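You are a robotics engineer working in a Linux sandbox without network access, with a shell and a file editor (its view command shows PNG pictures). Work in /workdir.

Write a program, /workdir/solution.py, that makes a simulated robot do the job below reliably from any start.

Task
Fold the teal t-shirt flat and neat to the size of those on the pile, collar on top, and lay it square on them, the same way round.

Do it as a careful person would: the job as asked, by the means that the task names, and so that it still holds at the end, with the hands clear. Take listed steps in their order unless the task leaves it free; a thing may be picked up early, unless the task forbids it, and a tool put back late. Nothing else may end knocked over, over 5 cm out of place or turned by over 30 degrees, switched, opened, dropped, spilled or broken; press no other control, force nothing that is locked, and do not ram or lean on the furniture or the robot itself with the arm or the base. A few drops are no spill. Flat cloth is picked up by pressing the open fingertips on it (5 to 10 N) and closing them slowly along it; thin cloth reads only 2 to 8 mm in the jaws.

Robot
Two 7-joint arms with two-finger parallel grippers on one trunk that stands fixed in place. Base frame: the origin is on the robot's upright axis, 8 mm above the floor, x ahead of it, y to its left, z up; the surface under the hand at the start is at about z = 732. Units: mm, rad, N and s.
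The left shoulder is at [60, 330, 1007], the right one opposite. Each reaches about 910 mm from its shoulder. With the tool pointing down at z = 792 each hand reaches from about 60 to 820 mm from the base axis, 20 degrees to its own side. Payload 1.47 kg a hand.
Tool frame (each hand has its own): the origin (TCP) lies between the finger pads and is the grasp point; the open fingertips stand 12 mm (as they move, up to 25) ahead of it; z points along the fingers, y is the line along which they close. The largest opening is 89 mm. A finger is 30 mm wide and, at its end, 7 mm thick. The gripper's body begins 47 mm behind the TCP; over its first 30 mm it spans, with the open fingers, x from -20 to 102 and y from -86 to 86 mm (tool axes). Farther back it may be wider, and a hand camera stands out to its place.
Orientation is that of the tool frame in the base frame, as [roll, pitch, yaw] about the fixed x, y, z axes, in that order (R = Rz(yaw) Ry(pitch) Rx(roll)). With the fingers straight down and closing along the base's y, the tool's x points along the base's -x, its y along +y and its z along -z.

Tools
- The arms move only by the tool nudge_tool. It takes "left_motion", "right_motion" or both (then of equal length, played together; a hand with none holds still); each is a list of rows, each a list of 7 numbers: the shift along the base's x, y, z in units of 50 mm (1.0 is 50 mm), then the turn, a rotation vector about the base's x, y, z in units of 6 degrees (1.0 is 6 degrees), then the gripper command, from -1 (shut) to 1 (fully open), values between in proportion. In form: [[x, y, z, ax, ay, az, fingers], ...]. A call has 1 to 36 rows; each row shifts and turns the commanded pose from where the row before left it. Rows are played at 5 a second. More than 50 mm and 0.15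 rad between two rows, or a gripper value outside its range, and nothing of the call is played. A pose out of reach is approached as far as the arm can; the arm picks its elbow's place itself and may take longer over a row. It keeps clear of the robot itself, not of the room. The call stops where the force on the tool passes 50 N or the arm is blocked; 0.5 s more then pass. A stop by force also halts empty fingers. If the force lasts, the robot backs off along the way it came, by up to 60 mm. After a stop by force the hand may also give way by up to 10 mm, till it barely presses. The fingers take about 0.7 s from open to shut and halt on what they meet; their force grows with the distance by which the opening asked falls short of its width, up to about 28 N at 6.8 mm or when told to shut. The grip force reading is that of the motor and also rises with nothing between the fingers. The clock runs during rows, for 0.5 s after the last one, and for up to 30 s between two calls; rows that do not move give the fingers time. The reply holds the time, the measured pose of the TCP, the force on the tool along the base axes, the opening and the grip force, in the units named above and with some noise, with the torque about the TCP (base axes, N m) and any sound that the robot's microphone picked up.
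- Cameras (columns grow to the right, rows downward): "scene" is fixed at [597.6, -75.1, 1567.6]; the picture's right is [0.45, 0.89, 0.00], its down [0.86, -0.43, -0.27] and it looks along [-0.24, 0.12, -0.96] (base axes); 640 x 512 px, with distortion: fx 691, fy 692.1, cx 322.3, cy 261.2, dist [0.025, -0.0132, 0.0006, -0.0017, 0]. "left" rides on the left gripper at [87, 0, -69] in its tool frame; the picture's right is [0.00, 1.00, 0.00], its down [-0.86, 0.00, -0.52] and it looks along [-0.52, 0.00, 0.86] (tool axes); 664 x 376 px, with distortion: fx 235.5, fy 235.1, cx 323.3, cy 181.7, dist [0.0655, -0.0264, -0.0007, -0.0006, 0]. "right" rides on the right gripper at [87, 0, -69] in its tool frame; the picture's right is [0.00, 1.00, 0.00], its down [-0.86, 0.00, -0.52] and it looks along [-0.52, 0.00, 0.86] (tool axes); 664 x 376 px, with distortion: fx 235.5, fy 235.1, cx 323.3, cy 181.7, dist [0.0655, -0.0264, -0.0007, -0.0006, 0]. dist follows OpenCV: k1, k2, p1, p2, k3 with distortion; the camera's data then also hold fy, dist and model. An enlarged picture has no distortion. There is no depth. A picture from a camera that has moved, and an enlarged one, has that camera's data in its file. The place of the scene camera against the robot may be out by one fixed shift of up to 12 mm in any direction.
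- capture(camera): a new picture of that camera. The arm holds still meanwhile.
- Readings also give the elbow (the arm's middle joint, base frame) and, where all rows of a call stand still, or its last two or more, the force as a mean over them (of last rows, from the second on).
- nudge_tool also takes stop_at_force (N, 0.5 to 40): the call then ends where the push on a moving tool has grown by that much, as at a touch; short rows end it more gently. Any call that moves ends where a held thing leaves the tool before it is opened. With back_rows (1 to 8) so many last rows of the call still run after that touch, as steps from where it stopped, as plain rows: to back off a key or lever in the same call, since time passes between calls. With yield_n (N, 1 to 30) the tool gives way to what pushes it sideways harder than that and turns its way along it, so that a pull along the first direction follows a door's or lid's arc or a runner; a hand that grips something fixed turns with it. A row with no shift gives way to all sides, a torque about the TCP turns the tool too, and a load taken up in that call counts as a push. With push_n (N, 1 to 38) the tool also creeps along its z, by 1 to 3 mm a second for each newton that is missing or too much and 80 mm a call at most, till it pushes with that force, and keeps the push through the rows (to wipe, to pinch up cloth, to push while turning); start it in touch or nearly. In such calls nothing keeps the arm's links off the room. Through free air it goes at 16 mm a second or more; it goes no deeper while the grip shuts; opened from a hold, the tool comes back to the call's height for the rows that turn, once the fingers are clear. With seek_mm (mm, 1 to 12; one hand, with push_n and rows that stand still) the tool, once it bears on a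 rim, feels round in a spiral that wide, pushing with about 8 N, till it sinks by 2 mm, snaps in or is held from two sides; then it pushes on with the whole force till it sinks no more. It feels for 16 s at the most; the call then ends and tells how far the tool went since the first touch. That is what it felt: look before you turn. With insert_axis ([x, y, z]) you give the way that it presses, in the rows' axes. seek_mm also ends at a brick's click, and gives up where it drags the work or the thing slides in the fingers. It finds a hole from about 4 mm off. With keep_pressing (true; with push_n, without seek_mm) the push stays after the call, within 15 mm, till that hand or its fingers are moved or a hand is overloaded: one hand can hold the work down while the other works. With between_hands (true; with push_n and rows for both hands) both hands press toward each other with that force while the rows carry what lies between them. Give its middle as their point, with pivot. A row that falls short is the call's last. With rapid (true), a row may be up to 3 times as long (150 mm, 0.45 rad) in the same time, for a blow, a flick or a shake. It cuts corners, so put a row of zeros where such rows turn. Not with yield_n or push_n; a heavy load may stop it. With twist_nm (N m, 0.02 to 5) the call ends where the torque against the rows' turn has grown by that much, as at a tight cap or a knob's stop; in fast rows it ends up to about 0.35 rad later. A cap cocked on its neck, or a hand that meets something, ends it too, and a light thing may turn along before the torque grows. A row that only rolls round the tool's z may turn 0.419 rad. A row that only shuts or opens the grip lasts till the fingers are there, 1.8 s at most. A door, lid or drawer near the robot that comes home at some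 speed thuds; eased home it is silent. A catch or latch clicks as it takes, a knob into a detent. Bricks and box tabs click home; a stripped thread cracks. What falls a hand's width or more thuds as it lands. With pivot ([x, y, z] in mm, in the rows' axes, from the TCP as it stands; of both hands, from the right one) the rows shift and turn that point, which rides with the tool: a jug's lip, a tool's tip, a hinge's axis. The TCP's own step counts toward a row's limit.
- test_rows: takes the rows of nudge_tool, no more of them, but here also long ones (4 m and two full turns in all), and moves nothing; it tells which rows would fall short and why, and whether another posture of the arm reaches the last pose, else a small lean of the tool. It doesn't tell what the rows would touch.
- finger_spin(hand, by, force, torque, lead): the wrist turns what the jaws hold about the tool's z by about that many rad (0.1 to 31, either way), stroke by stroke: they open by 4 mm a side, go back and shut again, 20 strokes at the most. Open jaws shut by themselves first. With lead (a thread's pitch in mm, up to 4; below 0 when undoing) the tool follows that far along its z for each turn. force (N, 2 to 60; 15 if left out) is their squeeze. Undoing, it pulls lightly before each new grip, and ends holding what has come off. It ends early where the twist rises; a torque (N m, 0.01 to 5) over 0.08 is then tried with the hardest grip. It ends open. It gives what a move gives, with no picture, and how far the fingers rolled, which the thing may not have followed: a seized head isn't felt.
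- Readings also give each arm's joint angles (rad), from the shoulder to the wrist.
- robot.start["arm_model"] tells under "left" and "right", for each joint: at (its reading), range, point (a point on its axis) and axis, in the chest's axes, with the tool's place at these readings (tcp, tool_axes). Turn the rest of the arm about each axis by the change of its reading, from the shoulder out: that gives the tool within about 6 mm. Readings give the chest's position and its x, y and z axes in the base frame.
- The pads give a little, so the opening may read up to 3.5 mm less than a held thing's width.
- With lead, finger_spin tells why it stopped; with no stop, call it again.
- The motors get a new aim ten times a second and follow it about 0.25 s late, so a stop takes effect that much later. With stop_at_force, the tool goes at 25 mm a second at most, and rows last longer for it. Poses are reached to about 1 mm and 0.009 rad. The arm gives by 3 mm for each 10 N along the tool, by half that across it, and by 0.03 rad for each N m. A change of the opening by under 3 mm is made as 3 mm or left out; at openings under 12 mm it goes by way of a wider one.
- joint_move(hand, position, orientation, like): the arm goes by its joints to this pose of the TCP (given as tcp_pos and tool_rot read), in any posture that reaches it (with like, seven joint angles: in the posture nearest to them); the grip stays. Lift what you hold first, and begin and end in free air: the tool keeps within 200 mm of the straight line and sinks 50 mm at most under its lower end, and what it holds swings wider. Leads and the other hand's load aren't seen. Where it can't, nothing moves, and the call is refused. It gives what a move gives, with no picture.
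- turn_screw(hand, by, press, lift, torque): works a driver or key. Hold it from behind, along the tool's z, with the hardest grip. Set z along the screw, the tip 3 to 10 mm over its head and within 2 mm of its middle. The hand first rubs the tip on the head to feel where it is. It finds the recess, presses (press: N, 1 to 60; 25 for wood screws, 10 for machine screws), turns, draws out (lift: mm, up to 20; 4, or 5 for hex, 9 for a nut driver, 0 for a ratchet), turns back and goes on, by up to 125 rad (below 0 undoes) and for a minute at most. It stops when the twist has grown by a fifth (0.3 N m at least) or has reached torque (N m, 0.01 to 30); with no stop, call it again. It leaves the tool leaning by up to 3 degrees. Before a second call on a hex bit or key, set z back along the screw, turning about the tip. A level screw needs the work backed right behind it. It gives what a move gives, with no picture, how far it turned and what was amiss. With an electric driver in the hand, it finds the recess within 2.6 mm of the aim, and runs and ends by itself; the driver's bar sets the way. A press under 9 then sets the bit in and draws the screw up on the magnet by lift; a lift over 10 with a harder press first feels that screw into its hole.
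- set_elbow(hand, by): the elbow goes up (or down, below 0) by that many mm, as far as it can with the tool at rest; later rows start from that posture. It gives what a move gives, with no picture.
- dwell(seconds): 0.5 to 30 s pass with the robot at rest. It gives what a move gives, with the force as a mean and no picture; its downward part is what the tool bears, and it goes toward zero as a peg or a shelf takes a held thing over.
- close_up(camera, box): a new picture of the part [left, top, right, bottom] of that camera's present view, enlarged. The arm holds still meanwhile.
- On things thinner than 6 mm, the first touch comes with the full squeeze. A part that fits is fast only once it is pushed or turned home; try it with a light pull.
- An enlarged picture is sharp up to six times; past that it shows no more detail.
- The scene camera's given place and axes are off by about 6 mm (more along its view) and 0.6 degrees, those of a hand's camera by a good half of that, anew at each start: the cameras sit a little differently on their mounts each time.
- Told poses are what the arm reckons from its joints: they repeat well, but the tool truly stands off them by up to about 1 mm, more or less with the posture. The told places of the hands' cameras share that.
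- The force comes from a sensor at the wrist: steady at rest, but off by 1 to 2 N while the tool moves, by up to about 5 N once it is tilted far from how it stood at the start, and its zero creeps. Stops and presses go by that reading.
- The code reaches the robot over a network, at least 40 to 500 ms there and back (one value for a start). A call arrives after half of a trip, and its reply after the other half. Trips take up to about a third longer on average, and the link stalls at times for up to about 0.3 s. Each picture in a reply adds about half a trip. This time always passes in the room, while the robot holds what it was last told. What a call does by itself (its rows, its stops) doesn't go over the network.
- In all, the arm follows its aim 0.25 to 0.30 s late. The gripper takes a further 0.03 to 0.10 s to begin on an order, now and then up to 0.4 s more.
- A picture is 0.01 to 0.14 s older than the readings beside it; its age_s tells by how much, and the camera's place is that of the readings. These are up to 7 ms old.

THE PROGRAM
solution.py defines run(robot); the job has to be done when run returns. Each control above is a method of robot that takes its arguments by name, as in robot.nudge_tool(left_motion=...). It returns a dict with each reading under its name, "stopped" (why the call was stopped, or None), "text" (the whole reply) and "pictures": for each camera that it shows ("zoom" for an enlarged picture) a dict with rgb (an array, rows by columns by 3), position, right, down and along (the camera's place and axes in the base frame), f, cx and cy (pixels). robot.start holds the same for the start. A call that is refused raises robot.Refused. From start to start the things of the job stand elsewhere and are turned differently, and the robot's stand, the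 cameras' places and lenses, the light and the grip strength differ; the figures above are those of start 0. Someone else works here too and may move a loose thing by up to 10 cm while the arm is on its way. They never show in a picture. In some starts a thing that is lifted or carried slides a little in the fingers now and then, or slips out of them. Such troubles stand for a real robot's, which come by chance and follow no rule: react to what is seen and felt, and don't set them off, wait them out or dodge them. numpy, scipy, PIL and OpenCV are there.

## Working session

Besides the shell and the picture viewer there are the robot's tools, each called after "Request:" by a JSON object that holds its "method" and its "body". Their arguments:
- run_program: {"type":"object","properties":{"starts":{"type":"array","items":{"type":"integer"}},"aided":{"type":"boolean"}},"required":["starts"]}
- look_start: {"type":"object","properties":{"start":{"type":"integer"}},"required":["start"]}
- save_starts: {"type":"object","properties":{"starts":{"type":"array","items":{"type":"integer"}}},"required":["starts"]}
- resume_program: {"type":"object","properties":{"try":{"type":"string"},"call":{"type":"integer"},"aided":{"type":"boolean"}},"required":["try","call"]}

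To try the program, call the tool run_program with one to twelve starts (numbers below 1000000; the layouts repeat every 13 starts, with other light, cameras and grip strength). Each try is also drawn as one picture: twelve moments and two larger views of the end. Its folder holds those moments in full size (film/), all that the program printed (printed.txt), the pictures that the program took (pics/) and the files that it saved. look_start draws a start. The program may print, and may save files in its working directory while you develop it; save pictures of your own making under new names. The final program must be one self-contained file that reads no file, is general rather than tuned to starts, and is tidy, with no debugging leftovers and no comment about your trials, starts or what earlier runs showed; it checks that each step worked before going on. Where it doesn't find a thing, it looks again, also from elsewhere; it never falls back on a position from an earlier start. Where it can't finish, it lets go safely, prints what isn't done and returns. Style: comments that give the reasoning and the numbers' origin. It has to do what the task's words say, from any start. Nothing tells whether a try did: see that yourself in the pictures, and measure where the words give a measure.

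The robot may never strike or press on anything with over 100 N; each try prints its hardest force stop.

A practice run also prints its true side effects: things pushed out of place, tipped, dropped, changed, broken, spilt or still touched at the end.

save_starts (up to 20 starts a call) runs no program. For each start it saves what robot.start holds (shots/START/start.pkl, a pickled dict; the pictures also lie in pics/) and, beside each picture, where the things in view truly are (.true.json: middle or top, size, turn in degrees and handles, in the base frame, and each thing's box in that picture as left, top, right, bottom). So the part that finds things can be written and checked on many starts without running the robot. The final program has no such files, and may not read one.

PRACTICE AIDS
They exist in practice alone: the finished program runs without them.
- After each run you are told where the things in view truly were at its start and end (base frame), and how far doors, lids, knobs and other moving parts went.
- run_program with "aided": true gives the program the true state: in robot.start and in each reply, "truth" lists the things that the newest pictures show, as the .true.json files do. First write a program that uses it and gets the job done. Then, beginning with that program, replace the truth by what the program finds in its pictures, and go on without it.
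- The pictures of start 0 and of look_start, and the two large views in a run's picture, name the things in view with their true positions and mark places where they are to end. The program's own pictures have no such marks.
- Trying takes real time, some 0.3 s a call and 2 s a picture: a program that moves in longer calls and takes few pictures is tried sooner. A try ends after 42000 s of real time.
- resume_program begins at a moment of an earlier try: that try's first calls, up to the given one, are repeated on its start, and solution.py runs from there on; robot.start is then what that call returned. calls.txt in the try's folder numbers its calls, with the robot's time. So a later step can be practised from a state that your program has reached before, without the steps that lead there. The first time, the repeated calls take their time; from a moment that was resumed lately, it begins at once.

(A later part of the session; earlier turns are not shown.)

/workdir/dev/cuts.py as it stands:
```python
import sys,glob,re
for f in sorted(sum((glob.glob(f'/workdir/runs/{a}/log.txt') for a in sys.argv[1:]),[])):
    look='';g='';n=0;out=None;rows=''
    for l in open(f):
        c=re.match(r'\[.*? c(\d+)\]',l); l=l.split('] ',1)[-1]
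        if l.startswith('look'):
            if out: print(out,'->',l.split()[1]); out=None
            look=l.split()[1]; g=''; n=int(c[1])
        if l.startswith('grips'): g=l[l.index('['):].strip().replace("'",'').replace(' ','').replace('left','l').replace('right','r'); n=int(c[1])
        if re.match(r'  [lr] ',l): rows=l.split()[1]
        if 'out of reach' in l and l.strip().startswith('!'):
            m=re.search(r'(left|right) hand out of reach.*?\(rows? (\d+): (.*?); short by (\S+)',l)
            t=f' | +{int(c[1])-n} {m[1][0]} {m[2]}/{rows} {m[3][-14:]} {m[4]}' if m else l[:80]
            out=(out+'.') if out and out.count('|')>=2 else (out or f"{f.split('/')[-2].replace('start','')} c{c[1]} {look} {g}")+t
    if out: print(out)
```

```bash
cd /workdir && cat src/59_xlib.py src/80_x.py src/70_resume.py dev/bx.sh src/05_dbg.py; cat dev/ed.py
```

```text
ARM = {'left': {'at': [0.83339, -0.19757, -0.35989, 2.15723, -0.07505, 1.17059, -2.63213], 'range': [[-3.05433, 3.05433], [-2.02458, 2.05949], [-3.05433, 3.05433], [-0.05236, 3.15905], [-3.05433, 3.05433], [-1.65806, 3.10669], [-3.05433, 3.05433]], 'point': [[60.0, 330.0, 0.0], [60.0, 330.0, 0.0], [21.3, 372.6, 287.3], [67.4, 349.3, 296.9], [371.9, 185.9, 234.7], [371.9, 185.9, 234.7], [438.3, 148.9, 137.7]], 'axis': [[0.0, 0.0, -1.0], [0.7403, 0.6723, 0.0], [0.1319, -0.1453, -0.9806], [0.4607, 0.8849, -0.0691], [-0.8041, 0.4491, 0.3896], [0.4876, 0.8731, 0.0], [0.0, 0.0, 1.0]], 'slides': [False, False, False, False, False, False, False], 'tcp': [438.3, 148.9, -12.1], 'tool_axes': [[-1.0, -0.0001, 0.0], [-0.0001, 1.0, 0.0], [0.0, 0.0, -1.0]]}, 'right': {'at': [1.15384, -0.33632, -0.65048, 2.11883, -0.20822, 1.29905, -2.55342], 'range': [[-3.05433, 3.05433], [-2.02458, 2.05949], [-3.05433, 3.05433], [-0.05236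, 3.15905], [-3.05433, 3.05433], [-1.65806, 3.10669], [-3.05433, 3.05433]], 'point': [[60.0, -330.0, 0.0], [60.0, -330.0, 0.0], [20.8, -418.4, 276.6], [65.9, -395.2, 290.4], [366.3, -214.4, 271.7], [366.3, -214.4, 271.7], [429.6, -172.2, 174.8]], 'axis': [[0.0, 0.0, 1.0], [-0.9143, 0.405, 0.0], [-0.1337, -0.3018, 0.944], [-0.4961, 0.8449, 0.1999], [0.8019, 0.5342, -0.2677], [-0.5542, 0.8324, 0.0007], [0.0003, 0.001, -1.0]], 'slides': [False, False, False, False, False, False, False], 'tcp': [429.6, -172.0, 25.0], 'tool_axes': [[-1.0, 0.0006, -0.0003], [0.0006, 1.0, 0.001], [0.0003, 0.001, -1.0]]}}
def snap(job, hand, name, target=None, half=170):
    box = None
    if target is not None:
        p = job.arms.picture(hand)
        c = project(p, np.array([target]))[0]; r = half * p['f'] / norm(target - p['position'])
        box = [int(v) for v in (max(c[0]-1.5*r,0), max(c[1]-r,0), min(c[0]+1.5*r,663), min(c[1]+r,375))]
    p = job.arms.picture(hand, box)
    _DBG['n'] += 1
    cv2.imwrite(f"z{_DBG['n']:02d}_{name}.jpg", p['rgb'][..., ::-1])
    log('truth', name, {k: v for k, v in (_DBG['truth'] or {}).items() if k not in ('name', 'box')})

def resumed(robot, z, where):
    robot.start.setdefault('arm_model', ARM)
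    job = Job(robot); job.z = z; job.where = np.array(where, float)
    job.plan = Top(job.where, 900, 5.0); job.on_table = job.off_pile = np.full((job.plan.size,)*2, 500.0)
    job.arms.floor = z + 105
    return job


def options(job, hand, place, across, opening, slack=0.0, sweep=False, height=0):
    arms = job.arms; found = []
    outward = bearing(arms.outward(hand, place))
    for flip in (0, np.pi):
        for off in np.linspace(-slack, slack, 7 if slack else 1):
            heading = wrap(bearing(leftward(across)) + flip + off - outward)
            if abs(heading) > 2.3: continue
            for lean in np.radians(np.arange(-18, 49, 6)):
                rot = tool(outward + heading, lean)
                ahead = 0.7 * FINGER_HALF * np.clip(lean / 0.35, -1, 1) * direction(outward + heading)
                shut = Pose(job.at(place + ahead, 0), rot, 0).resting(job.z + height)
                travel = sweep * opening / 2 * rot[:, 1] * np.sign(rot[:2, 1] @ across)
                start = shut.moved(-travel, opening).resting(job.z + height)
                if arms.reaches(hand, start):
                    found.append(Grip(start, shut, job.at(place, height), abs(lean) + abs(off) + 0.05 * abs(heading)))
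    return sorted(found, key=lambda g: g.strain)

def plan(job, opts, route):
    """route(hand, grip) -> poses"""
    arms = job.arms; good = {}
    for hand in opts:
        good[hand] = []
        for g in opts[hand][:40]:
            poses = [g.start] + route(hand, g)
            if all(arms.stretch(hand, p) < arms.span + 12 for p in poses): good[hand].append((g, poses))
    import itertools
    for combo in sorted(itertools.product(*good.values()), key=lambda c: sum(g.strain for g, _ in c)):
        if len(combo) == 1 or all(a.gap(b) > 8 for a, b in zip(combo[0][1], combo[1][1])):
            log('plan', [(round(float(g.strain), 2), np.degrees(bearing(g.shut.rot[:, 0])).round(), np.degrees(np.arccos(-g.shut.rot[2, 2])).round()) for g, _ in combo])
            return {h: c[0] for h, c in zip(good, combo)}, [{h: c[1][k] for h, c in zip(good, combo)} for k in range(1, len(combo[0][1]))]
    raise Setback(f'no plan {[len(v) for v in opts.values()]} {[len(v) for v in good.values()]}')

def fold2(job, opts, line, way, top, end, tilt, wipe):
    def route(hand, g):
        r = (line - g.place) @ way
        return [job.held(hand, g, g.place + 2 * r * s * way, h * top + (1 - h) * end * (s > 0.5), swing(-way, tilt * min(1, 2 * s)))
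                for s, h in ((0.03, 0.35), (0.12, 0.8), (0.3, 1), (0.7, 1), (0.92, 0.5), (1, 0))]
    grips, poses = plan(job, opts, route)
    job.pinch(grips)
    path = [(p, 35) for p in poses]
    job.arms.can(path); job.go(path)
    job.go(job.release(poses[-1], 24, np.append(wipe * way, 0)))

def side(job, hand, name, place, way, height=10):
    job.go([({hand: job.arms.viewpoint(hand, job.at(place + 230 * unit(way), 230 + height), job.at(place, height))}, BRISK)])
    snap(job, hand, name, job.at(place, height), 140)
    job.go([(job.viewpoints(place), BRISK)])


def run(robot):
    self = resumed(robot); partial = functools.partial
    sight = self.look(8)
    sight, shirt = self.as_strip(self.shirt, [1], [1], sight)
    _DBG['name'] = 'side'
    touched = partial(self.as_strip, shirt, [1, -1])
    try: self.insist(partial(self.fold_side, -1), (sight, shirt), partial(touched, [1]), partial(touched, [1, -1]))
    except Setback as e: log('setback', e)


ARM = {'left': {'at': [0.83339, -0.19757, -0.35989, 2.15723, -0.07505, 1.17059, -2.63213], 'range': [[-3.05433, 3.05433], [-2.02458, 2.05949], [-3.05433, 3.05433], [-0.05236, 3.15905], [-3.05433, 3.05433], [-1.65806, 3.10669], [-3.05433, 3.05433]], 'point': [[60.0, 330.0, 0.0], [60.0, 330.0, 0.0], [21.3, 372.6, 287.3], [67.4, 349.3, 296.9], [371.9, 185.9, 234.7], [371.9, 185.9, 234.7], [438.3, 148.9, 137.7]], 'axis': [[0.0, 0.0, -1.0], [0.7403, 0.6723, 0.0], [0.1319, -0.1453, -0.9806], [0.4607, 0.8849, -0.0691], [-0.8041, 0.4491, 0.3896], [0.4876, 0.8731, 0.0], [0.0, 0.0, 1.0]], 'slides': [False, False, False, False, False, False, False], 'tcp': [438.3, 148.9, -12.1], 'tool_axes': [[-1.0, -0.0001, 0.0], [-0.0001, 1.0, 0.0], [0.0, 0.0, -1.0]]}, 'right': {'at': [1.15384, -0.33632, -0.65048, 2.11883, -0.20822, 1.29905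, -2.55342], 'range': [[-3.05433, 3.05433], [-2.02458, 2.05949], [-3.05433, 3.05433], [-0.05236, 3.15905], [-3.05433, 3.05433], [-1.65806, 3.10669], [-3.05433, 3.05433]], 'point': [[60.0, -330.0, 0.0], [60.0, -330.0, 0.0], [20.8, -418.4, 276.6], [65.9, -395.2, 290.4], [366.3, -214.4, 271.7], [366.3, -214.4, 271.7], [429.6, -172.2, 174.8]], 'axis': [[0.0, 0.0, 1.0], [-0.9143, 0.405, 0.0], [-0.1337, -0.3018, 0.944], [-0.4961, 0.8449, 0.1999], [0.8019, 0.5342, -0.2677], [-0.5542, 0.8324, 0.0007], [0.0003, 0.001, -1.0]], 'slides': [False, False, False, False, False, False, False], 'tcp': [429.6, -172.0, 25.0], 'tool_axes': [[-1.0, 0.0006, -0.0003], [0.0006, 1.0, 0.001], [0.0003, 0.001, -1.0]]}}
STATES = [{'time': 124.2, 'z': 748.2976360218009, 'table': [[370.0, -546.0], [695.0, -536.0], [835.0, -531.0], [960.0, -521.0], [965.0, -516.0], [970.0, -506.0], [970.0, -481.0], [965.0, -361.0], [900.0, 599.0], [895.0, 659.0], [885.0, 669.0], [705.0, 674.0], [660.0, 674.0], [260.0, 654.0], [255.0, 649.0], [250.0, 634.0], [250.0, 629.0], [255.0, 439.0], [285.0, -211.0], [300.0, -411.0], [305.0, -476.0], [310.0, -526.0], [315.0, -541.0], [325.0, -546.0]], 'pile': ([531.1, -140.2], 0.2167807551845482), 'pile_height': 40.37685645977672, 'hands': ('left', 'right'), 'where': [524.0, 308.0], 'shirt': ([313.91045556624147, 266.94400866504026], -0.028553273525478096), 'V': {}}, {'time': 272.1, 'z': 748.2976360218009, 'table': [[370.0, -546.0], [695.0, -536.0], [835.0, -531.0], [960.0, -521.0], [965.0, -516.0], [970.0, -506.0], [970.0, -481.0], [965.0, -361.0], [900.0, 599.0], [895.0, 659.0], [885.0, 669.0], [705.0, 674.0], [660.0, 674.0], [260.0, 654.0], [255.0, 649.0], [250.0, 634.0], [250.0, 629.0], [255.0, 439.0], [285.0, -211.0], [300.0, -411.0], [305.0, -476.0], [310.0, -526.0], [315.0,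 -541.0], [325.0, -546.0]], 'pile': ([531.1, -140.2], 0.2167807551845482), 'pile_height': 40.37685645977672, 'hands': ('left', 'right'), 'where': [512.0, 208.0], 'shirt': ([687.3773344062774, 339.52663888526286], 3.5681001356241944), 'V': {}}, {'time': 607.6, 'z': 748.0434230922946, 'table': [[539.0, -694.0], [784.0, -679.0], [789.0, -674.0], [844.0, -604.0], [849.0, -504.0], [854.0, 81.0], [854.0, 321.0], [849.0, 501.0], [844.0, 511.0], [824.0, 516.0], [759.0, 526.0], [679.0, 531.0], [419.0, 531.0], [219.0, 526.0], [209.0, 521.0], [199.0, 511.0], [194.0, 281.0], [179.0, -419.0], [179.0, -494.0], [194.0, -694.0]], 'pile': ([447.2, -392.1], -0.1433916291851567), 'pile_height': 43.101620008190935, 'hands': ('left', 'right'), 'where': [467.0, -42.0], 'shirt': ([678.5847520674822, 10.277190328269294], 3.1771416130402796), 'V': {}}]
def resumed(robot):
    robot.start.setdefault('arm_model', ARM)
    s = min(STATES, key=lambda s: abs(s['time'] - robot.start['time'])); V.update(s['V']); log('variant', V)
    job = Job(robot); job.z = s['z']; job.arms.floor = job.z + 110; job.where = np.array(s['where']); job.hands = s['hands']
    job.plan = plan = Top(job.where, 900, 5.0); job.table_edge = np.array(s['table']); job.on_table = plan.depth(plan.fill(job.table_edge))
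    job.pile = Frame(*s['pile']); job.pile_height = s['pile_height']; job.off_pile = -plan.depth(plan.fill(job.pile.place(FOLDED))); job.placer = 'right'
    if s['shirt']: job.shirt = Frame(*s['shirt'])
    return job
cd /workdir; python3 dev/resume.py "$@"; dev/build.sh 00_head.py 05_dbg.py 10_see.py 20_arms.py 30_shirt.py 40_bench.py 50_job.py 70_resume.py 80_x.py
import time as _time, pickle as _pickle
_T0 = _time.time()
_DBG = dict(n=0, calls=0, sim=0.0, truth=None)
def log(*a):
    with open('log.txt', 'a') as f:
        with np.printoptions(precision=2, suppress=True, linewidth=200):
            print(f"[{_time.time()-_T0:5.0f} {_DBG['sim']:5.1f} c{_DBG['calls']}]", *[np.round(np.clip(x, -9999, 9999)).astype(int).tolist() if isinstance(x, np.ndarray) and x.size and np.abs(x).max() > 20 else (round(float(x), 2) if isinstance(x, (float, np.floating)) else x) for x in a], file=f)
def note(reply):
    _DBG['calls'] += 1
    _DBG['sim'] = reply.get('time', _DBG['sim'])
    for t in reply.get('truth') or []:
        if 'teal' in t['name']: _DBG['truth'] = t
        if 'orange' in t['name']: _DBG['pile'] = t
def dump(name, obj):
    _pickle.dump(obj, open(name + '.pkl', 'wb'))
def show(name, top, rgb, lines=(), points=()):
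    im = np.ascontiguousarray(rgb[..., ::-1]).copy()
    for l in lines:
        cv2.polylines(im, [np.round(top.pixel(np.asarray(l)[..., :2])).astype(np.int32)], True, (0, 255, 255), 1)
    for p in points:
        cv2.circle(im, tuple(int(v) for v in np.round(top.pixel(np.asarray(p)[:2]))), 4, (255, 0, 255), 1)
    t = _DBG['truth']
    if t:
        for p, c in zip(t['own_corners'] + [t['neck']], [(0, 0, 255), (0, 0, 255), (255, 0, 0), (255, 0, 0), (255, 255, 255)]):
            cv2.circle(im, tuple(int(v) for v in np.round(top.pixel(np.array(p[:2])))), 2, c, -1)
        log('truth', name, {k: v for k, v in t.items() if k not in ('name', 'box')})
    _DBG['n'] += 1
    cv2.imwrite(f"v{_DBG['n']:02d}_{name}.jpg", im.transpose(1, 0, 2)[::-1, ::-1], [cv2.IMWRITE_JPEG_QUALITY, 92])


VARIANTS = {}
def record(job, sight, picture, hand, height):
    name = _DBG.get('name', 'heap')
    log('look', name, sight.area, sight.print_area, sight.whole)
    show(name, sight.top, sight.rgb, [], []); dump(f"s{_DBG['n']:02d}", dict(mask=np.packbits(sight.mask), origin=sight.top.origin, truth=_DBG['truth'], z=job.z, name=name, print_area=sight.print_area, call=_DBG['calls'] + 1,
        table=job.table_edge, pile=(job.pile.origin, job.pile.angle), pile_height=job.pile_height, hands=HANDS, where=job.where, shirt=_DBG.get('shirt')))
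    px = project(picture, np.c_[sight.edge, np.full(len(sight.edge), job.z + height)]); px = px[px[:, 0] > -5000]
    lo, hi = np.maximum(px.min(0) - 16, 0), np.minimum(px.max(0) + 16, (663, 375))
    cv2.imwrite(f"z{_DBG['n']:02d}_{name}.jpg", zoom(job, hand, [int(v) for v in (*lo, *hi)])['rgb'][..., ::-1])
def side_view(job, hand):
    target = job.at(job.pile.origin, 50)
    job.arms.go([({hand: job.arms.viewpoint(hand, job.at(job.pile.place((200, 110)), 290), target)}, BRISK)])
    p = job.arms.picture(hand); c = project(p, target[None])[0]; r = 150 * p['f'] / norm(target - p['position'])
    cv2.imwrite(f"z{_DBG['n']:02d}_xside.jpg", zoom(job, hand, [int(v) for v in (max(c[0]-1.3*r, 0), max(c[1]-r, 0), min(c[0]+1.3*r, 663), min(c[1]+r, 375))])['rgb'][..., ::-1])
    job.arms.go([(job.viewpoints(job.pile.origin, hand), BRISK)])


def zoom(job, hand, box):
    note({}); return balanced(job.robot.close_up(camera=hand, box=box)['pictures']['zoom'])


def sub(f,a,b,n=1):
    s=open(f).read(); assert s.count(a)>=1,(f,a); open(f,'w').write(s.replace(a,b) if n==0 else s.replace(a,b,n))
def between(f,a,b,new):
    s=open(f).read(); i=s.index(a); j=s.index(b,i) if b else len(s); open(f,'w').write(s[:i]+new+s[j:])
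A,B,J,SE,SH,H='src/20_arms.py','src/40_bench.py','src/50_job.py','src/10_see.py','src/30_shirt.py','src/00_head.py'
```

```bash
cd /workdir; cat dev/resume.py | cut -c1-300
```

```text
"""resume.py TRY:NN[:key=value...] ... : writes src/70_resume.py, which restores the job's state at those records."""
import sys,pickle,numpy as np,re
states=[]
for a in sys.argv[1:]:
    t,n,*kv=a.split(':'); s=pickle.load(open(f'/workdir/runs/{t}/s{int(n):02d}.pkl','rb'))
    tm=float([l for l in open(f'/workdir/runs/{t}/calls.txt') if l.split()[0]==str(s['call'])][0].split()[1])
    states.append(dict(time=tm,z=float(s['z']),table=np.round(s['table']).tolist(),pile=(np.round(s['pile'][0],1).tolist(),float(s['pile'][1])),pile_height=float(s['pile_height']),hands=s['hands'],where=np.round(s['where']).tolist(),
        shirt=s.get('shirt'),V={k:eval(v) for k,v in (x.split('=') for x in kv)}))
    print(t,s['name'],'call',s['call'],'time',tm)
arm=open('/workdir/old/src_v3/59_xlib.py').readline()
open('/workdir/src/70_resume.py','w').write(f'''

{arm}STATES = {states!r}
def resumed(robot):
    robot.start.setdefault('arm_model', ARM)
    s = min(STATES, key=lambda s: abs(s['time'] - robot.start['time'])); V.update(s['V']); log('variant', V)
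    job = Job(robot); job.z = s['z']; job.arms.floor = job.z + 110; job.where = np.array(s['where'])
    job.plan = plan = Top(job.where, 900, 5.0); job.table_edge = np.array(s['table']); job.table_map = plan.depth(plan.fill(job.table_edge))
    job.pile = Frame(*s['pile']); job.pile_height = s['pile_height']; job.pile_map = -plan.depth(plan.fill(job.pile.place(FOLDED))); job.placer = 'right'
    if s['shirt']: job.shirt = Frame(*s['shirt'])
    return job
''')
```

```bash
cd /workdir && python3 dev/cuts.py '041_*' | cut -c1-230 | grep -v shoulder | head -50; python3 dev/cuts.py '039_*' | cut -c1-230 | head -20; grep -n -B8 -A6 -m1 'would meet' runs/041_start126/log.txt | cut -c1-330
```

```text
041_125 c117 restart [(l,32,0,24),(r,-53,0,57)] | +7 r 22/34 m is stretched 3.0 | +8 r 2/13 m is stretched 6.0. -> corners
041_125 c132 corners [(l,53,0,51),(r,-6,24,59)] | +7 r 23/35 m is stretched 8.0 | +8 r 2/13 m is stretched 7.0... -> corners
041_125 c149 corners [(l,26,12,34),(r,-22,29,58)] | +7 r 24/33 m is stretched 6.0 -> corners
041_125 c214 corners [(l,-42,0,30),(r,57,12,51)] | +6 r 24/33 m is stretched 4.0 -> corners
041_127 c44 corners [(l,-82,36,51),(r,-19,24,49)] | +7 r 21/33 m is stretched 10.0 | +8 r 2/13 m is stretched 13.0. -> corners
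041_127 c67 corners [(l,-19,36,35),(r,20,30,52)] | +6 r 25/34 m is stretched 9.0 -> corners
041_140 c32 fetch [(l,-89,12,27),(r,-65,0,42)] | +6 r 24/34 m is stretched 5.0 -> corners
041_140 c96 restart [(l,-59,48,48),(r,48,0,54)] | +7 r 25/42 m is stretched 10.0 -> corners
041_140 c222 restart [(l,-40,24,58),(r,-49,0,30)] | +7 l 24/33 m is stretched 8.0 -> corners
041_153 c70 side1 [(l,-7,12,34),(r,-7,0,28)] | +3 l 3/16  the other arm 6.0 | +4 r 2/13  the other arm 2.0.. -> again
041_153 c322 side1 [(l,-10,12,35),(r,169,12,28)] | +3 l 3/23  the other arm 6.0 | +4 r 2/20  the other arm 1.0....... -> side-1
041_153 c338 side-1  | +2 l 2/3  the other arm 23.0 | +3 r 1/1  the other arm 30.0.
041_166 c32 fetch [(l,-71,12,27),(r,-52,0,42)] | +6 r 24/35 m is stretched 7.0 | +7 r 4/11 m is stretched 16.0 -> corners
041_166 c147 fetch [(l,8,12,28),(r,-63,0,39)] | +6 r 24/33 m is stretched 9.0 -> corners
041_166 c189 corners [(l,-56,29,59),(r,-101,0,0)] | +6 l 25/30  the other arm 57.0 -> corners
041_166 c200 corners [(l,-19,41,42),(r,-78,6,42)] | +6 r 25/34 m is stretched 6.0 -> corners
041_166 c233 corners [(l,-6,42,47),(r,-43,30,56)] | +6 l 1/35  the other arm 17.0 | +7 r 24/35 m is stretched 8.0.. -> corners
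041_166 c288 restart [(l,-51,35,36),(r,43,0,51)] | +7 r 25/40 m is stretched 13.0 -> corners
041_166 c299 corners [(l,-62,36,36),(r,-19,6,6)] | +5 r 30/37 m is stretched 5.0 -> corners
041_166 c319 bring [(l,-14,17,36),(r,-89,0,48)] | +6 r 25/36 m is stretched 9.0 | +7 r 3/11 m is stretched 9.0 -> corners
041_192 c32 fetch [(l,-73,17,35),(r,-69,0,45)] | +6 r 23/35 m is stretched 5.0 | +7 r 4/12 m is stretched 13.0 -> corners
041_192 c44 corners [(l,-77,29,58),(r,-15,0,36)] | +6 l 23/33 m is stretched 10.0 | +7 l 3/11 m is stretched 9.0 -> corners
041_192 c155 restart [(l,-61,48,48),(r,100,-6,58)] | +7 r 22/42 m is stretched 11.0 | +8 r 2/21 m is stretched 8.0. -> corners
041_192 c210 fetch [(l,-102,35,50),(r,-69,0,45)] | +6 r 21/35 m is stretched 9.0 | +7 r 2/14 m is stretched 11.0. -> corners
041_192 c267 corners [(l,-97,48,60),(r,-40,0,33)] | +6 r 22/34 m is stretched 4.0 | +7 r 2/12 m is stretched 17.0. -> corners
041_192 c280 corners [(l,7,24,33),(r,-74,0,0)] | +6 l 20/35  the other arm 8.0 -> corners
041_192 c299 bring [(l,-5,18,57),(r,-65,12,58)] | +6 r 22/36 m is stretched 7.0 | +7 r 2/14 m is stretched 10.0. -> corners
041_23 c32 fetch [(l,-64,12,27),(r,-61,6,41)] | +6 r 23/34 m is stretched 3.0 | +7 r 3/11 m is stretched 17.0 -> corners
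041_23 c44 corners [(l,-79,29,35),(r,-17,29,59)] | +6 r 20/33 m is stretched 10.0 | +7 r 3/14 m is stretched 16.0. -> corners
041_23 c75 fetch [(l,-61,11,30),(r,50,36,51)] | +6 r 16/32 m is stretched 17.0 | +7 r 6/17 m is stretched 10.0. -> corners
041_23 c98 corners [(l,28,29,43),(r,-1,29,55)] | +6 r 24/35 m is stretched 11.0 | +7 r 2/12 m is stretched 16.0. -> corners
041_23 c135 side-1 [(r,41,0,28),(l,10,24,50)] | +6 l 5/17 m is stretched 7.0 | +7 l 5/13 m is stretched 11.0 -> side1
041_23 c160 restart [(l,-23,48,47),(r,42,0,0)] | +7 l 14/36  the other arm 18.0 | +8 l 5/23  the other arm 8.0... -> corners
041_23 c176 corners [(l,-28,30,47),(r,-85,0,39)] | +6 r 14/35 m is stretched 5.0 | +7 r 2/21 m is stretched 36.0..... -> corners
041_23 c203 bring [(l,-104,18,37),(r,-27,0,48)] | +7 r 25/35 m is stretched 7.0 -> corners
041_23 c267 restart [(l,-39,48,48),(r,-89,12,59)] | +6 l 1/33  the other arm 11.0 | +7 l 2/33  the other arm 23.0 -> corners
041_23 c304 bring [(l,-94,29,58),(r,-43,0,35)] | +6 r 25/36 m is stretched 6.0 -> corners
041_36 c159 side1 [(l,-179,0,28),(r,0,18,42)] | +1 l 13/24  the other arm 33.0 -> side-1
039_212 c64 side-1 [(r,65,42,41),(l,-70,42,42)] | +3 l 10/15 e robot's body 67.0 -> half
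039_220 c50 shoulders [(r,-3,0,28),(l,-3,0,28)] | +3 l 6/16  the other arm 1.0 | +4 l 2/10  the other arm 13.0. -> side1
039_220 c125 shoulders [(r,1,0,27),(l,1,0,28)] | +3 l 6/16  the other arm 1.0 | +4 l 3/10  the other arm 15.0. -> side1
82-[  789  93.4 c44] side [159, 45]
83-[  790  93.4 c45] grips 1.85 [('right', 15, 0, 32), ('left', 0, 0, 28)]
84-[  816  98.0 c46]   r 16 [733, -144, 748] w 3.1 F [-0.7 -1.1  5.3] q [ 0.5  1.1 -0.5  1.   0.5  1.2 -0.2]
85-[  816  98.0 c46]   l 16 [466, -78, 747] w 2.7 F [ 0.2 -1.3  6. ] q [ 0.6  0.6  0.2  1.8 -0.2  0.8  0.9]
86-[  877 102.5 c47]   r 13 [730, 84, 763] w 3.1 F [-0.5 -0.4  0. ] q [ 0.9  1.2 -0.5  0.9 -0.   0.8  0.9]
87-[  877 102.5 c47]   l 13 [464, 21, 757] w 2.7 F [ 0.4  0.  -0.2] q [-0.2  0.5  0.8  2.3  0.5  0.3  0. ]
88-[  908 105.8 c48]   r 16 [733, 126, 768] w 47.6 F [-0.5 -0.2 -0.2] q [ 0.8  1.2 -0.2  0.9 -0.5  0.6  1.3] SHORT [173, 238, -377] 0.62
89-[  908 105.8 c48]   l 16 [464, 52, 766] w 48.4 F [ 0.1 -0.1 -0.1] q [-0.3  0.4  0.8  2.4  0.5  0.3 -0.1] SHORT [-94, -167, -382] 0.52
90:[  908 105.8 c48]    ! left hand out of reach, approached as far as the arm can: row 5 (row 5: the arm would meet the other arm; short by 2.0 mm and 0.122 rad)
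91-[  912 107.0 c49]   r 11 [734, 141, 789] w 59.7 F [-0.6 -0.2  0.1] q [ 0.8  1.2 -0.2  0.9 -0.5  0.6  1.3] SHORT [174, 252, -356] 0.58
92-[  912 107.0 c49]   l 11 [464, 53, 768] w 51.1 F [ 0.1  0.3 -0.2] q [-0.3  0.4  0.8  2.4  0.5  0.3 -0. ] SHORT [-94, -166, -380] 0.52
93-[  912 107.0 c49]    ! left hand out of reach, approached as far as the arm can: row 2 (row 2: the arm would meet the other arm; short by 9.0 mm and 0.087 rad)
94-[  913 109.0 c50]   r 9 [722, 132, 852] w 59.7 F [-0.5 -0.3  0.1] q [ 0.8  1.  -0.2  1.1 -0.5  0.6  1.3] SHORT [162, 244, -293] 0.59
95-[  913 109.0 c50]   l 9 [457, 64, 796] w 55.4 F [ 0.1  0.  -0.3] q [-0.2  0.2  0.7  2.4  0.4  0.5  0.2] SHORT [-101, -155, -352] 0.51
96-[  913 109.0 c50]    ! left hand out of reach, approached as far as the arm can: row 3 (row 3: the arm would meet the other arm; short by 24.0 mm and 0.105 rad)
```

```bash
cd /workdir && for s in 119 126 153 36; do echo == $s; grep -n -B7 'would meet' runs/041_start$s/log.txt | grep -E 'grips|  [lr] 1[0-9] |  [lr] 2[0-9] |would|test' | cut -c1-150 | head -14; done; grep -n -B3 -A3 'stopped in row 4 (left' runs/041_start153/log.txt | cut -c1-220 | head -12;  grep -h 'passed its limit' runs/041_*/log.txt | grep setback | cut -c1-150
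```

```text
== 119
99-[  943 115.4 c54] grips 0.88 [('right', -1, 0, 24), ('left', -1, 0, 28)]
100-[  967 120.7 c55]   r 17 [636, -271, 743] w 2.4 F [-0.8 -1.   5.8] q [ 0.4  0.7 -0.3  1.8  0.3  0.8 -0. ]
101-[  967 120.7 c55]   l 17 [375, -181, 744] w 2.4 F [-0.7 -1.6  6. ] q [-1.5 -0.9  2.4  1.6  0.7  0.9  0.6]
102-[ 1023 124.6 c56]   r 13 [643, -6, 756] w 2.0 F [ 0.2  0.5 -0.4] q [ 0.9  1.1 -0.4  1.  -0.   1.2  0.7]
103-[ 1023 124.6 c56]   l 13 [376, -81, 752] w 2.4 F [0.  0.  0.1] q [-1.7 -0.4  2.6  2.2  1.4  0.5 -0.4]
104:[ 1025 124.6 c57] test left hand would fall short: row 3, 4, 5 (row 3: the arm would meet the other arm; short by 1.0 mm and 0.087 rad; another po
105:[ 1026 124.6 c58] test left hand would fall short: row 10 (row 10: the arm would meet the other arm; short by 7.0 mm and 0.0 rad; another posture 
106:[ 1028 124.6 c59] test left hand would fall short: row 3, 4, 5, 6, 7, 8, 9 (row 3: the arm would meet the other arm; short by 5.0 mm and 0.314 rad
107-[ 1042 127.2 c60]   r 16 [646, 48, 764] w 59.6 F [ 0.1  0.1 -0.1] q [ 0.8  0.9 -0.3  1.3  0.2  0.8  0.7] SHORT [170, 258, -379] 0.57
108-[ 1042 127.2 c60]   l 16 [378, -31, 760] w 59.6 F [-0.2  0.   0.5] q [-1.5 -0.5  2.3  2.2  0.7  0.7  0.3] SHORT [-100, -155, -380] 0.7
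109:[ 1042 127.2 c60]    ! left hand out of reach, approached as far as the arm can: row 8 (row 8: the arm would meet the other arm; short by 1.0 mm a
112:[ 1043 128.3 c61]    ! left hand out of reach, approached as far as the arm can: row 2 (row 2: the arm would meet the other arm; short by 12.0 mm 
115:[ 1044 129.7 c62]    ! left hand out of reach, approached as far as the arm can: row 3 (row 3: the arm would meet the other arm; short by 17.0 mm 
== 126
83-[  790  93.4 c45] grips 1.85 [('right', 15, 0, 32), ('left', 0, 0, 28)]
84-[  816  98.0 c46]   r 16 [733, -144, 748] w 3.1 F [-0.7 -1.1  5.3] q [ 0.5  1.1 -0.5  1.   0.5  1.2 -0.2]
85-[  816  98.0 c46]   l 16 [466, -78, 747] w 2.7 F [ 0.2 -1.3  6. ] q [ 0.6  0.6  0.2  1.8 -0.2  0.8  0.9]
86-[  877 102.5 c47]   r 13 [730, 84, 763] w 3.1 F [-0.5 -0.4  0. ] q [ 0.9  1.2 -0.5  0.9 -0.   0.8  0.9]
87-[  877 102.5 c47]   l 13 [464, 21, 757] w 2.7 F [ 0.4  0.  -0.2] q [-0.2  0.5  0.8  2.3  0.5  0.3  0. ]
88-[  908 105.8 c48]   r 16 [733, 126, 768] w 47.6 F [-0.5 -0.2 -0.2] q [ 0.8  1.2 -0.2  0.9 -0.5  0.6  1.3] SHORT [173, 238, -377] 0.62
89-[  908 105.8 c48]   l 16 [464, 52, 766] w 48.4 F [ 0.1 -0.1 -0.1] q [-0.3  0.4  0.8  2.4  0.5  0.3 -0.1] SHORT [-94, -167, -382] 0.52
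90:[  908 105.8 c48]    ! left hand out of reach, approached as far as the arm can: row 5 (row 5: the arm would meet the other arm; short by 2.0 mm an
91-[  912 107.0 c49]   r 11 [734, 141, 789] w 59.7 F [-0.6 -0.2  0.1] q [ 0.8  1.2 -0.2  0.9 -0.5  0.6  1.3] SHORT [174, 252, -356] 0.58
92-[  912 107.0 c49]   l 11 [464, 53, 768] w 51.1 F [ 0.1  0.3 -0.2] q [-0.3  0.4  0.8  2.4  0.5  0.3 -0. ] SHORT [-94, -166, -380] 0.52
93:[  912 107.0 c49]    ! left hand out of reach, approached as far as the arm can: row 2 (row 2: the arm would meet the other arm; short by 9.0 mm an
96:[  913 109.0 c50]    ! left hand out of reach, approached as far as the arm can: row 3 (row 3: the arm would meet the other arm; short by 24.0 mm a
== 153
101-[ 1026 121.3 c54] grips 1.28 [('right', -8, 0, 28), ('left', -8, 0, 28)]
102-[ 1050 126.8 c55]   r 17 [709, -251, 737] w 2.9 F [-0.3 -1.3  5.1] q [ 0.3  0.9 -0.3  1.4  0.3  0.9  0.1]
103-[ 1050 126.8 c55]   l 17 [449, -136, 737] w 3.1 F [-0.1 -1.4  4.1] q [ 0.3  0.9  0.7  1.6 -0.7  0.9  1.1]
104-[ 1105 131.0 c56]   r 13 [743, -2, 752] w 2.9 F [-0.3  0.5 -0.4] q [ 0.8  1.2 -0.5  0.9  0.   0.9  0.9]
105-[ 1105 131.0 c56]   l 13 [462, -35, 746] w 3.1 F [ 0.5 -0.1  0. ] q [-0.4  0.9  1.   2.2 -0.6  0.4  0.7]
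106:[ 1109 131.0 c57] test left hand would fall short: row 3, 4, 5 (row 3: the arm would meet the other arm; short by 2.0 mm and 0.157 rad; another po
107:[ 1112 131.0 c58] test left hand would fall short: row 8, 9, 10, 11 (row 8: the arm would meet the other arm; short by 3.0 mm and 0.209 rad; anoth
108-[ 1133 133.1 c59]   r 16 [754, 38, 756] w 48.1 F [ 0.   0.7 -0.7] q [ 0.9  1.2 -0.6  1.   0.   0.7  1. ] SHORT [189, 223, -380] 0.64
109-[ 1133 133.1 c59]   l 16 [468, 1, 755] w 48.4 F [ 0.6 -0.1 -0.3] q [-0.5  0.8  1.   2.2 -0.5  0.4  0.7] SHORT [-98, -145, -380] 0.57
110:[ 1133 133.1 c59]    ! left hand out of reach, approached as far as the arm can: row 5 (row 5: the arm would meet the other arm; short by 1.0 mm a
111-[ 1148 135.0 c60]   r 11 [758, 55, 787] w 60.1 F [-0.4  0.8 -0.3] q [ 0.8  1.2 -0.5  1.   0.1  0.7  1. ] SHORT [193, 240, -349] 0.58
112-[ 1148 135.0 c60]   l 11 [469, 5, 766] w 54.1 F [ 0.6 -0.4 -0.3] q [-0.3  0.6  0.9  2.2 -0.3  0.5  0.6] SHORT [-97, -141, -369] 0.57
113:[ 1148 135.0 c60]    ! left hand out of reach, approached as far as the arm can: row 3 (row 3: the arm would meet the other arm; short by 11.0 mm 
116:[ 1150 136.8 c61]    ! left hand out of reach, approached as far as the arm can: row 2 (row 2: the arm would meet the other arm; short by 45.0 mm 
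== 36
83-[  808 104.5 c45] grips 1.37 [('right', -2, 0, 29), ('left', -2, 0, 28)]
84-[  834 110.5 c46]   r 17 [738, -272, 734] w 2.9 F [-0.3 -1.9  5.4] q [ 0.2  1.  -0.2  1.2  0.2  1.   0. ]
85-[  834 110.5 c46]   l 17 [474, -189, 734] w 2.3 F [-0.4 -1.   3.5] q [ 0.6  1.   0.5  1.3 -0.5  1.   1.1]
86-[  891 114.7 c47]   r 13 [746, -23, 748] w 2.9 F [-0.2 -0.3  0.1] q [ 0.8  1.2 -0.4  1.  -0.1  0.8  0.9]
87-[  891 114.7 c47]   l 13 [478, -82, 742] w 2.3 F [ 0.3 -0.2 -0.1] q [-0.2  0.8  0.8  2.1 -0.4  0.3  0.8]
88:[  895 114.7 c48] test left hand would fall short: row 2, 3, 4, 5, 6 (row 2: the arm would meet the other arm; short by 13.0 mm and 0.0 rad; anothe
89:[  899 114.7 c49] test left hand would fall short: row 9, 10, 11 (row 9: the arm would meet the other arm; short by 37.0 mm and 0.0 rad; another po
90:[  903 114.7 c50] test left hand would fall short: row 3, 4, 5, 6, 7, 8, 9, 10, 11 (row 3: the arm would meet the other arm; short by 4.0 mm and 0.
91-[  927 117.9 c51]   r 16 [752, 19, 753] w 47.6 F [-0.1 -0.2 -0.6] q [ 0.7  1.1 -0.2  1.  -0.4  0.8  1.1] SHORT [175, 232, -381] 0.61
92-[  927 117.9 c51]   l 16 [478, -50, 751] w 48.0 F [ 0.4 -0.1 -0.1] q [-0.3  0.8  0.9  2.1 -0.4  0.3  0.7] SHORT [-100, -167, -380] 0.59
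93:[  927 117.9 c51]    ! left hand out of reach, approached as far as the arm can: row 5 (row 5: the arm would meet the other arm; short by 2.0 mm an
94-[  933 120.2 c52]   r 11 [755, 33, 791] w 59.5 F [-0.2 -0.2 -0.2] q [ 0.6  1.1 -0.2  1.  -0.3  0.8  1. ] SHORT [178, 247, -343] 0.51
95-[  933 120.2 c52]   l 11 [480, -37, 777] w 57.2 F [-0.2 -0.2 -0.2] q [-0.   0.6  0.8  2.  -0.4  0.6  0.9] SHORT [-99, -154, -355] 0.62
96:[  933 120.2 c52]    ! left hand out of reach, approached as far as the arm can: row 4 (row 4: the arm would meet the other arm; short by 6.0 mm an
138-[ 1289 160.4 c72]    ! right hand out of reach, approached as far as the arm can: row 3 (row 3: the arm would meet the other arm; short by 9.0 mm and 0.087 rad)
139-[ 1300 161.8 c73]   l 9 [730, -136, 827] w 60.1 F [ 1.1 -0.1  2. ] q [ 0.5  1.1  0.4  0.9 -1.   0.8  1.3] SHORT [161, -325, -309] 0.42
140-[ 1300 161.8 c73]   r 9 [470, 13, 761] w 55.6 F [-0.1  2.2  0.6] q [0.5 0.4 0.2 2.2 0.8 0.3 0. ] SHORT [-101, 154, -374] 0.6
141:[ 1300 161.8 c73]    ! left hand out of reach, approached as far as the arm can: row 3 (row 3: the arm would meet the other arm; short by 13.0 mm and 0.0 rad) / right hand out of reach, approached as far as the arm c
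142:[ 1300 161.8 c73] setback stopped in row 4 (left hand): the arm was blocked (arm near the other arm); the commanded pose is now the measured one
143-[ 1306 163.9 c74]   l 6 [693, -110, 906] w 60.1 F [ 0.5  1.  -1.1] q [ 0.4  0.8  0.4  1.2 -1.   0.9  1.3] SHORT [-2.43  2.04 -8.06] 0.02
144-[ 1306 163.9 c74]   r 6 [412, -40, 911] w 55.6 F [ 0.  -0.3 -0.6] q [ 0.5 -0.2  0.1  2.4  0.6  0.7  0.3]
145-[ 1306 163.9 c74]    ! stops so far: 1
--
571-[ 4758 568.5 c273]   r 6 [587, -253, 746] w 49.9 F [ 0.6 -0.3  2.9] q [-0.6  0.7  0.8  2.  -0.6  0.8  1.1] SHORT [-1.67  2.87 15.03] 0.01
572-[ 4758 568.5 c273]    ! stops so far: 1 / stopped in row 4 (right hand): the force on the tool changed by as much as was asked; the commanded pose now lies on the row's line, as far along as the tool got
573-[ 4783 570.3 c274]   l 4 [506, -44, 734] w 49.9 F [ 0.5 -0.1  0.4] q [ 0.9  0.7 -0.3  1.8  0.2  0.7 -0.5]
[ 6139 770.8 c316] setback stopped in row 13 (right hand): the force on the tool passed its limit at 74 N (the readings are from after the stop); the 
```

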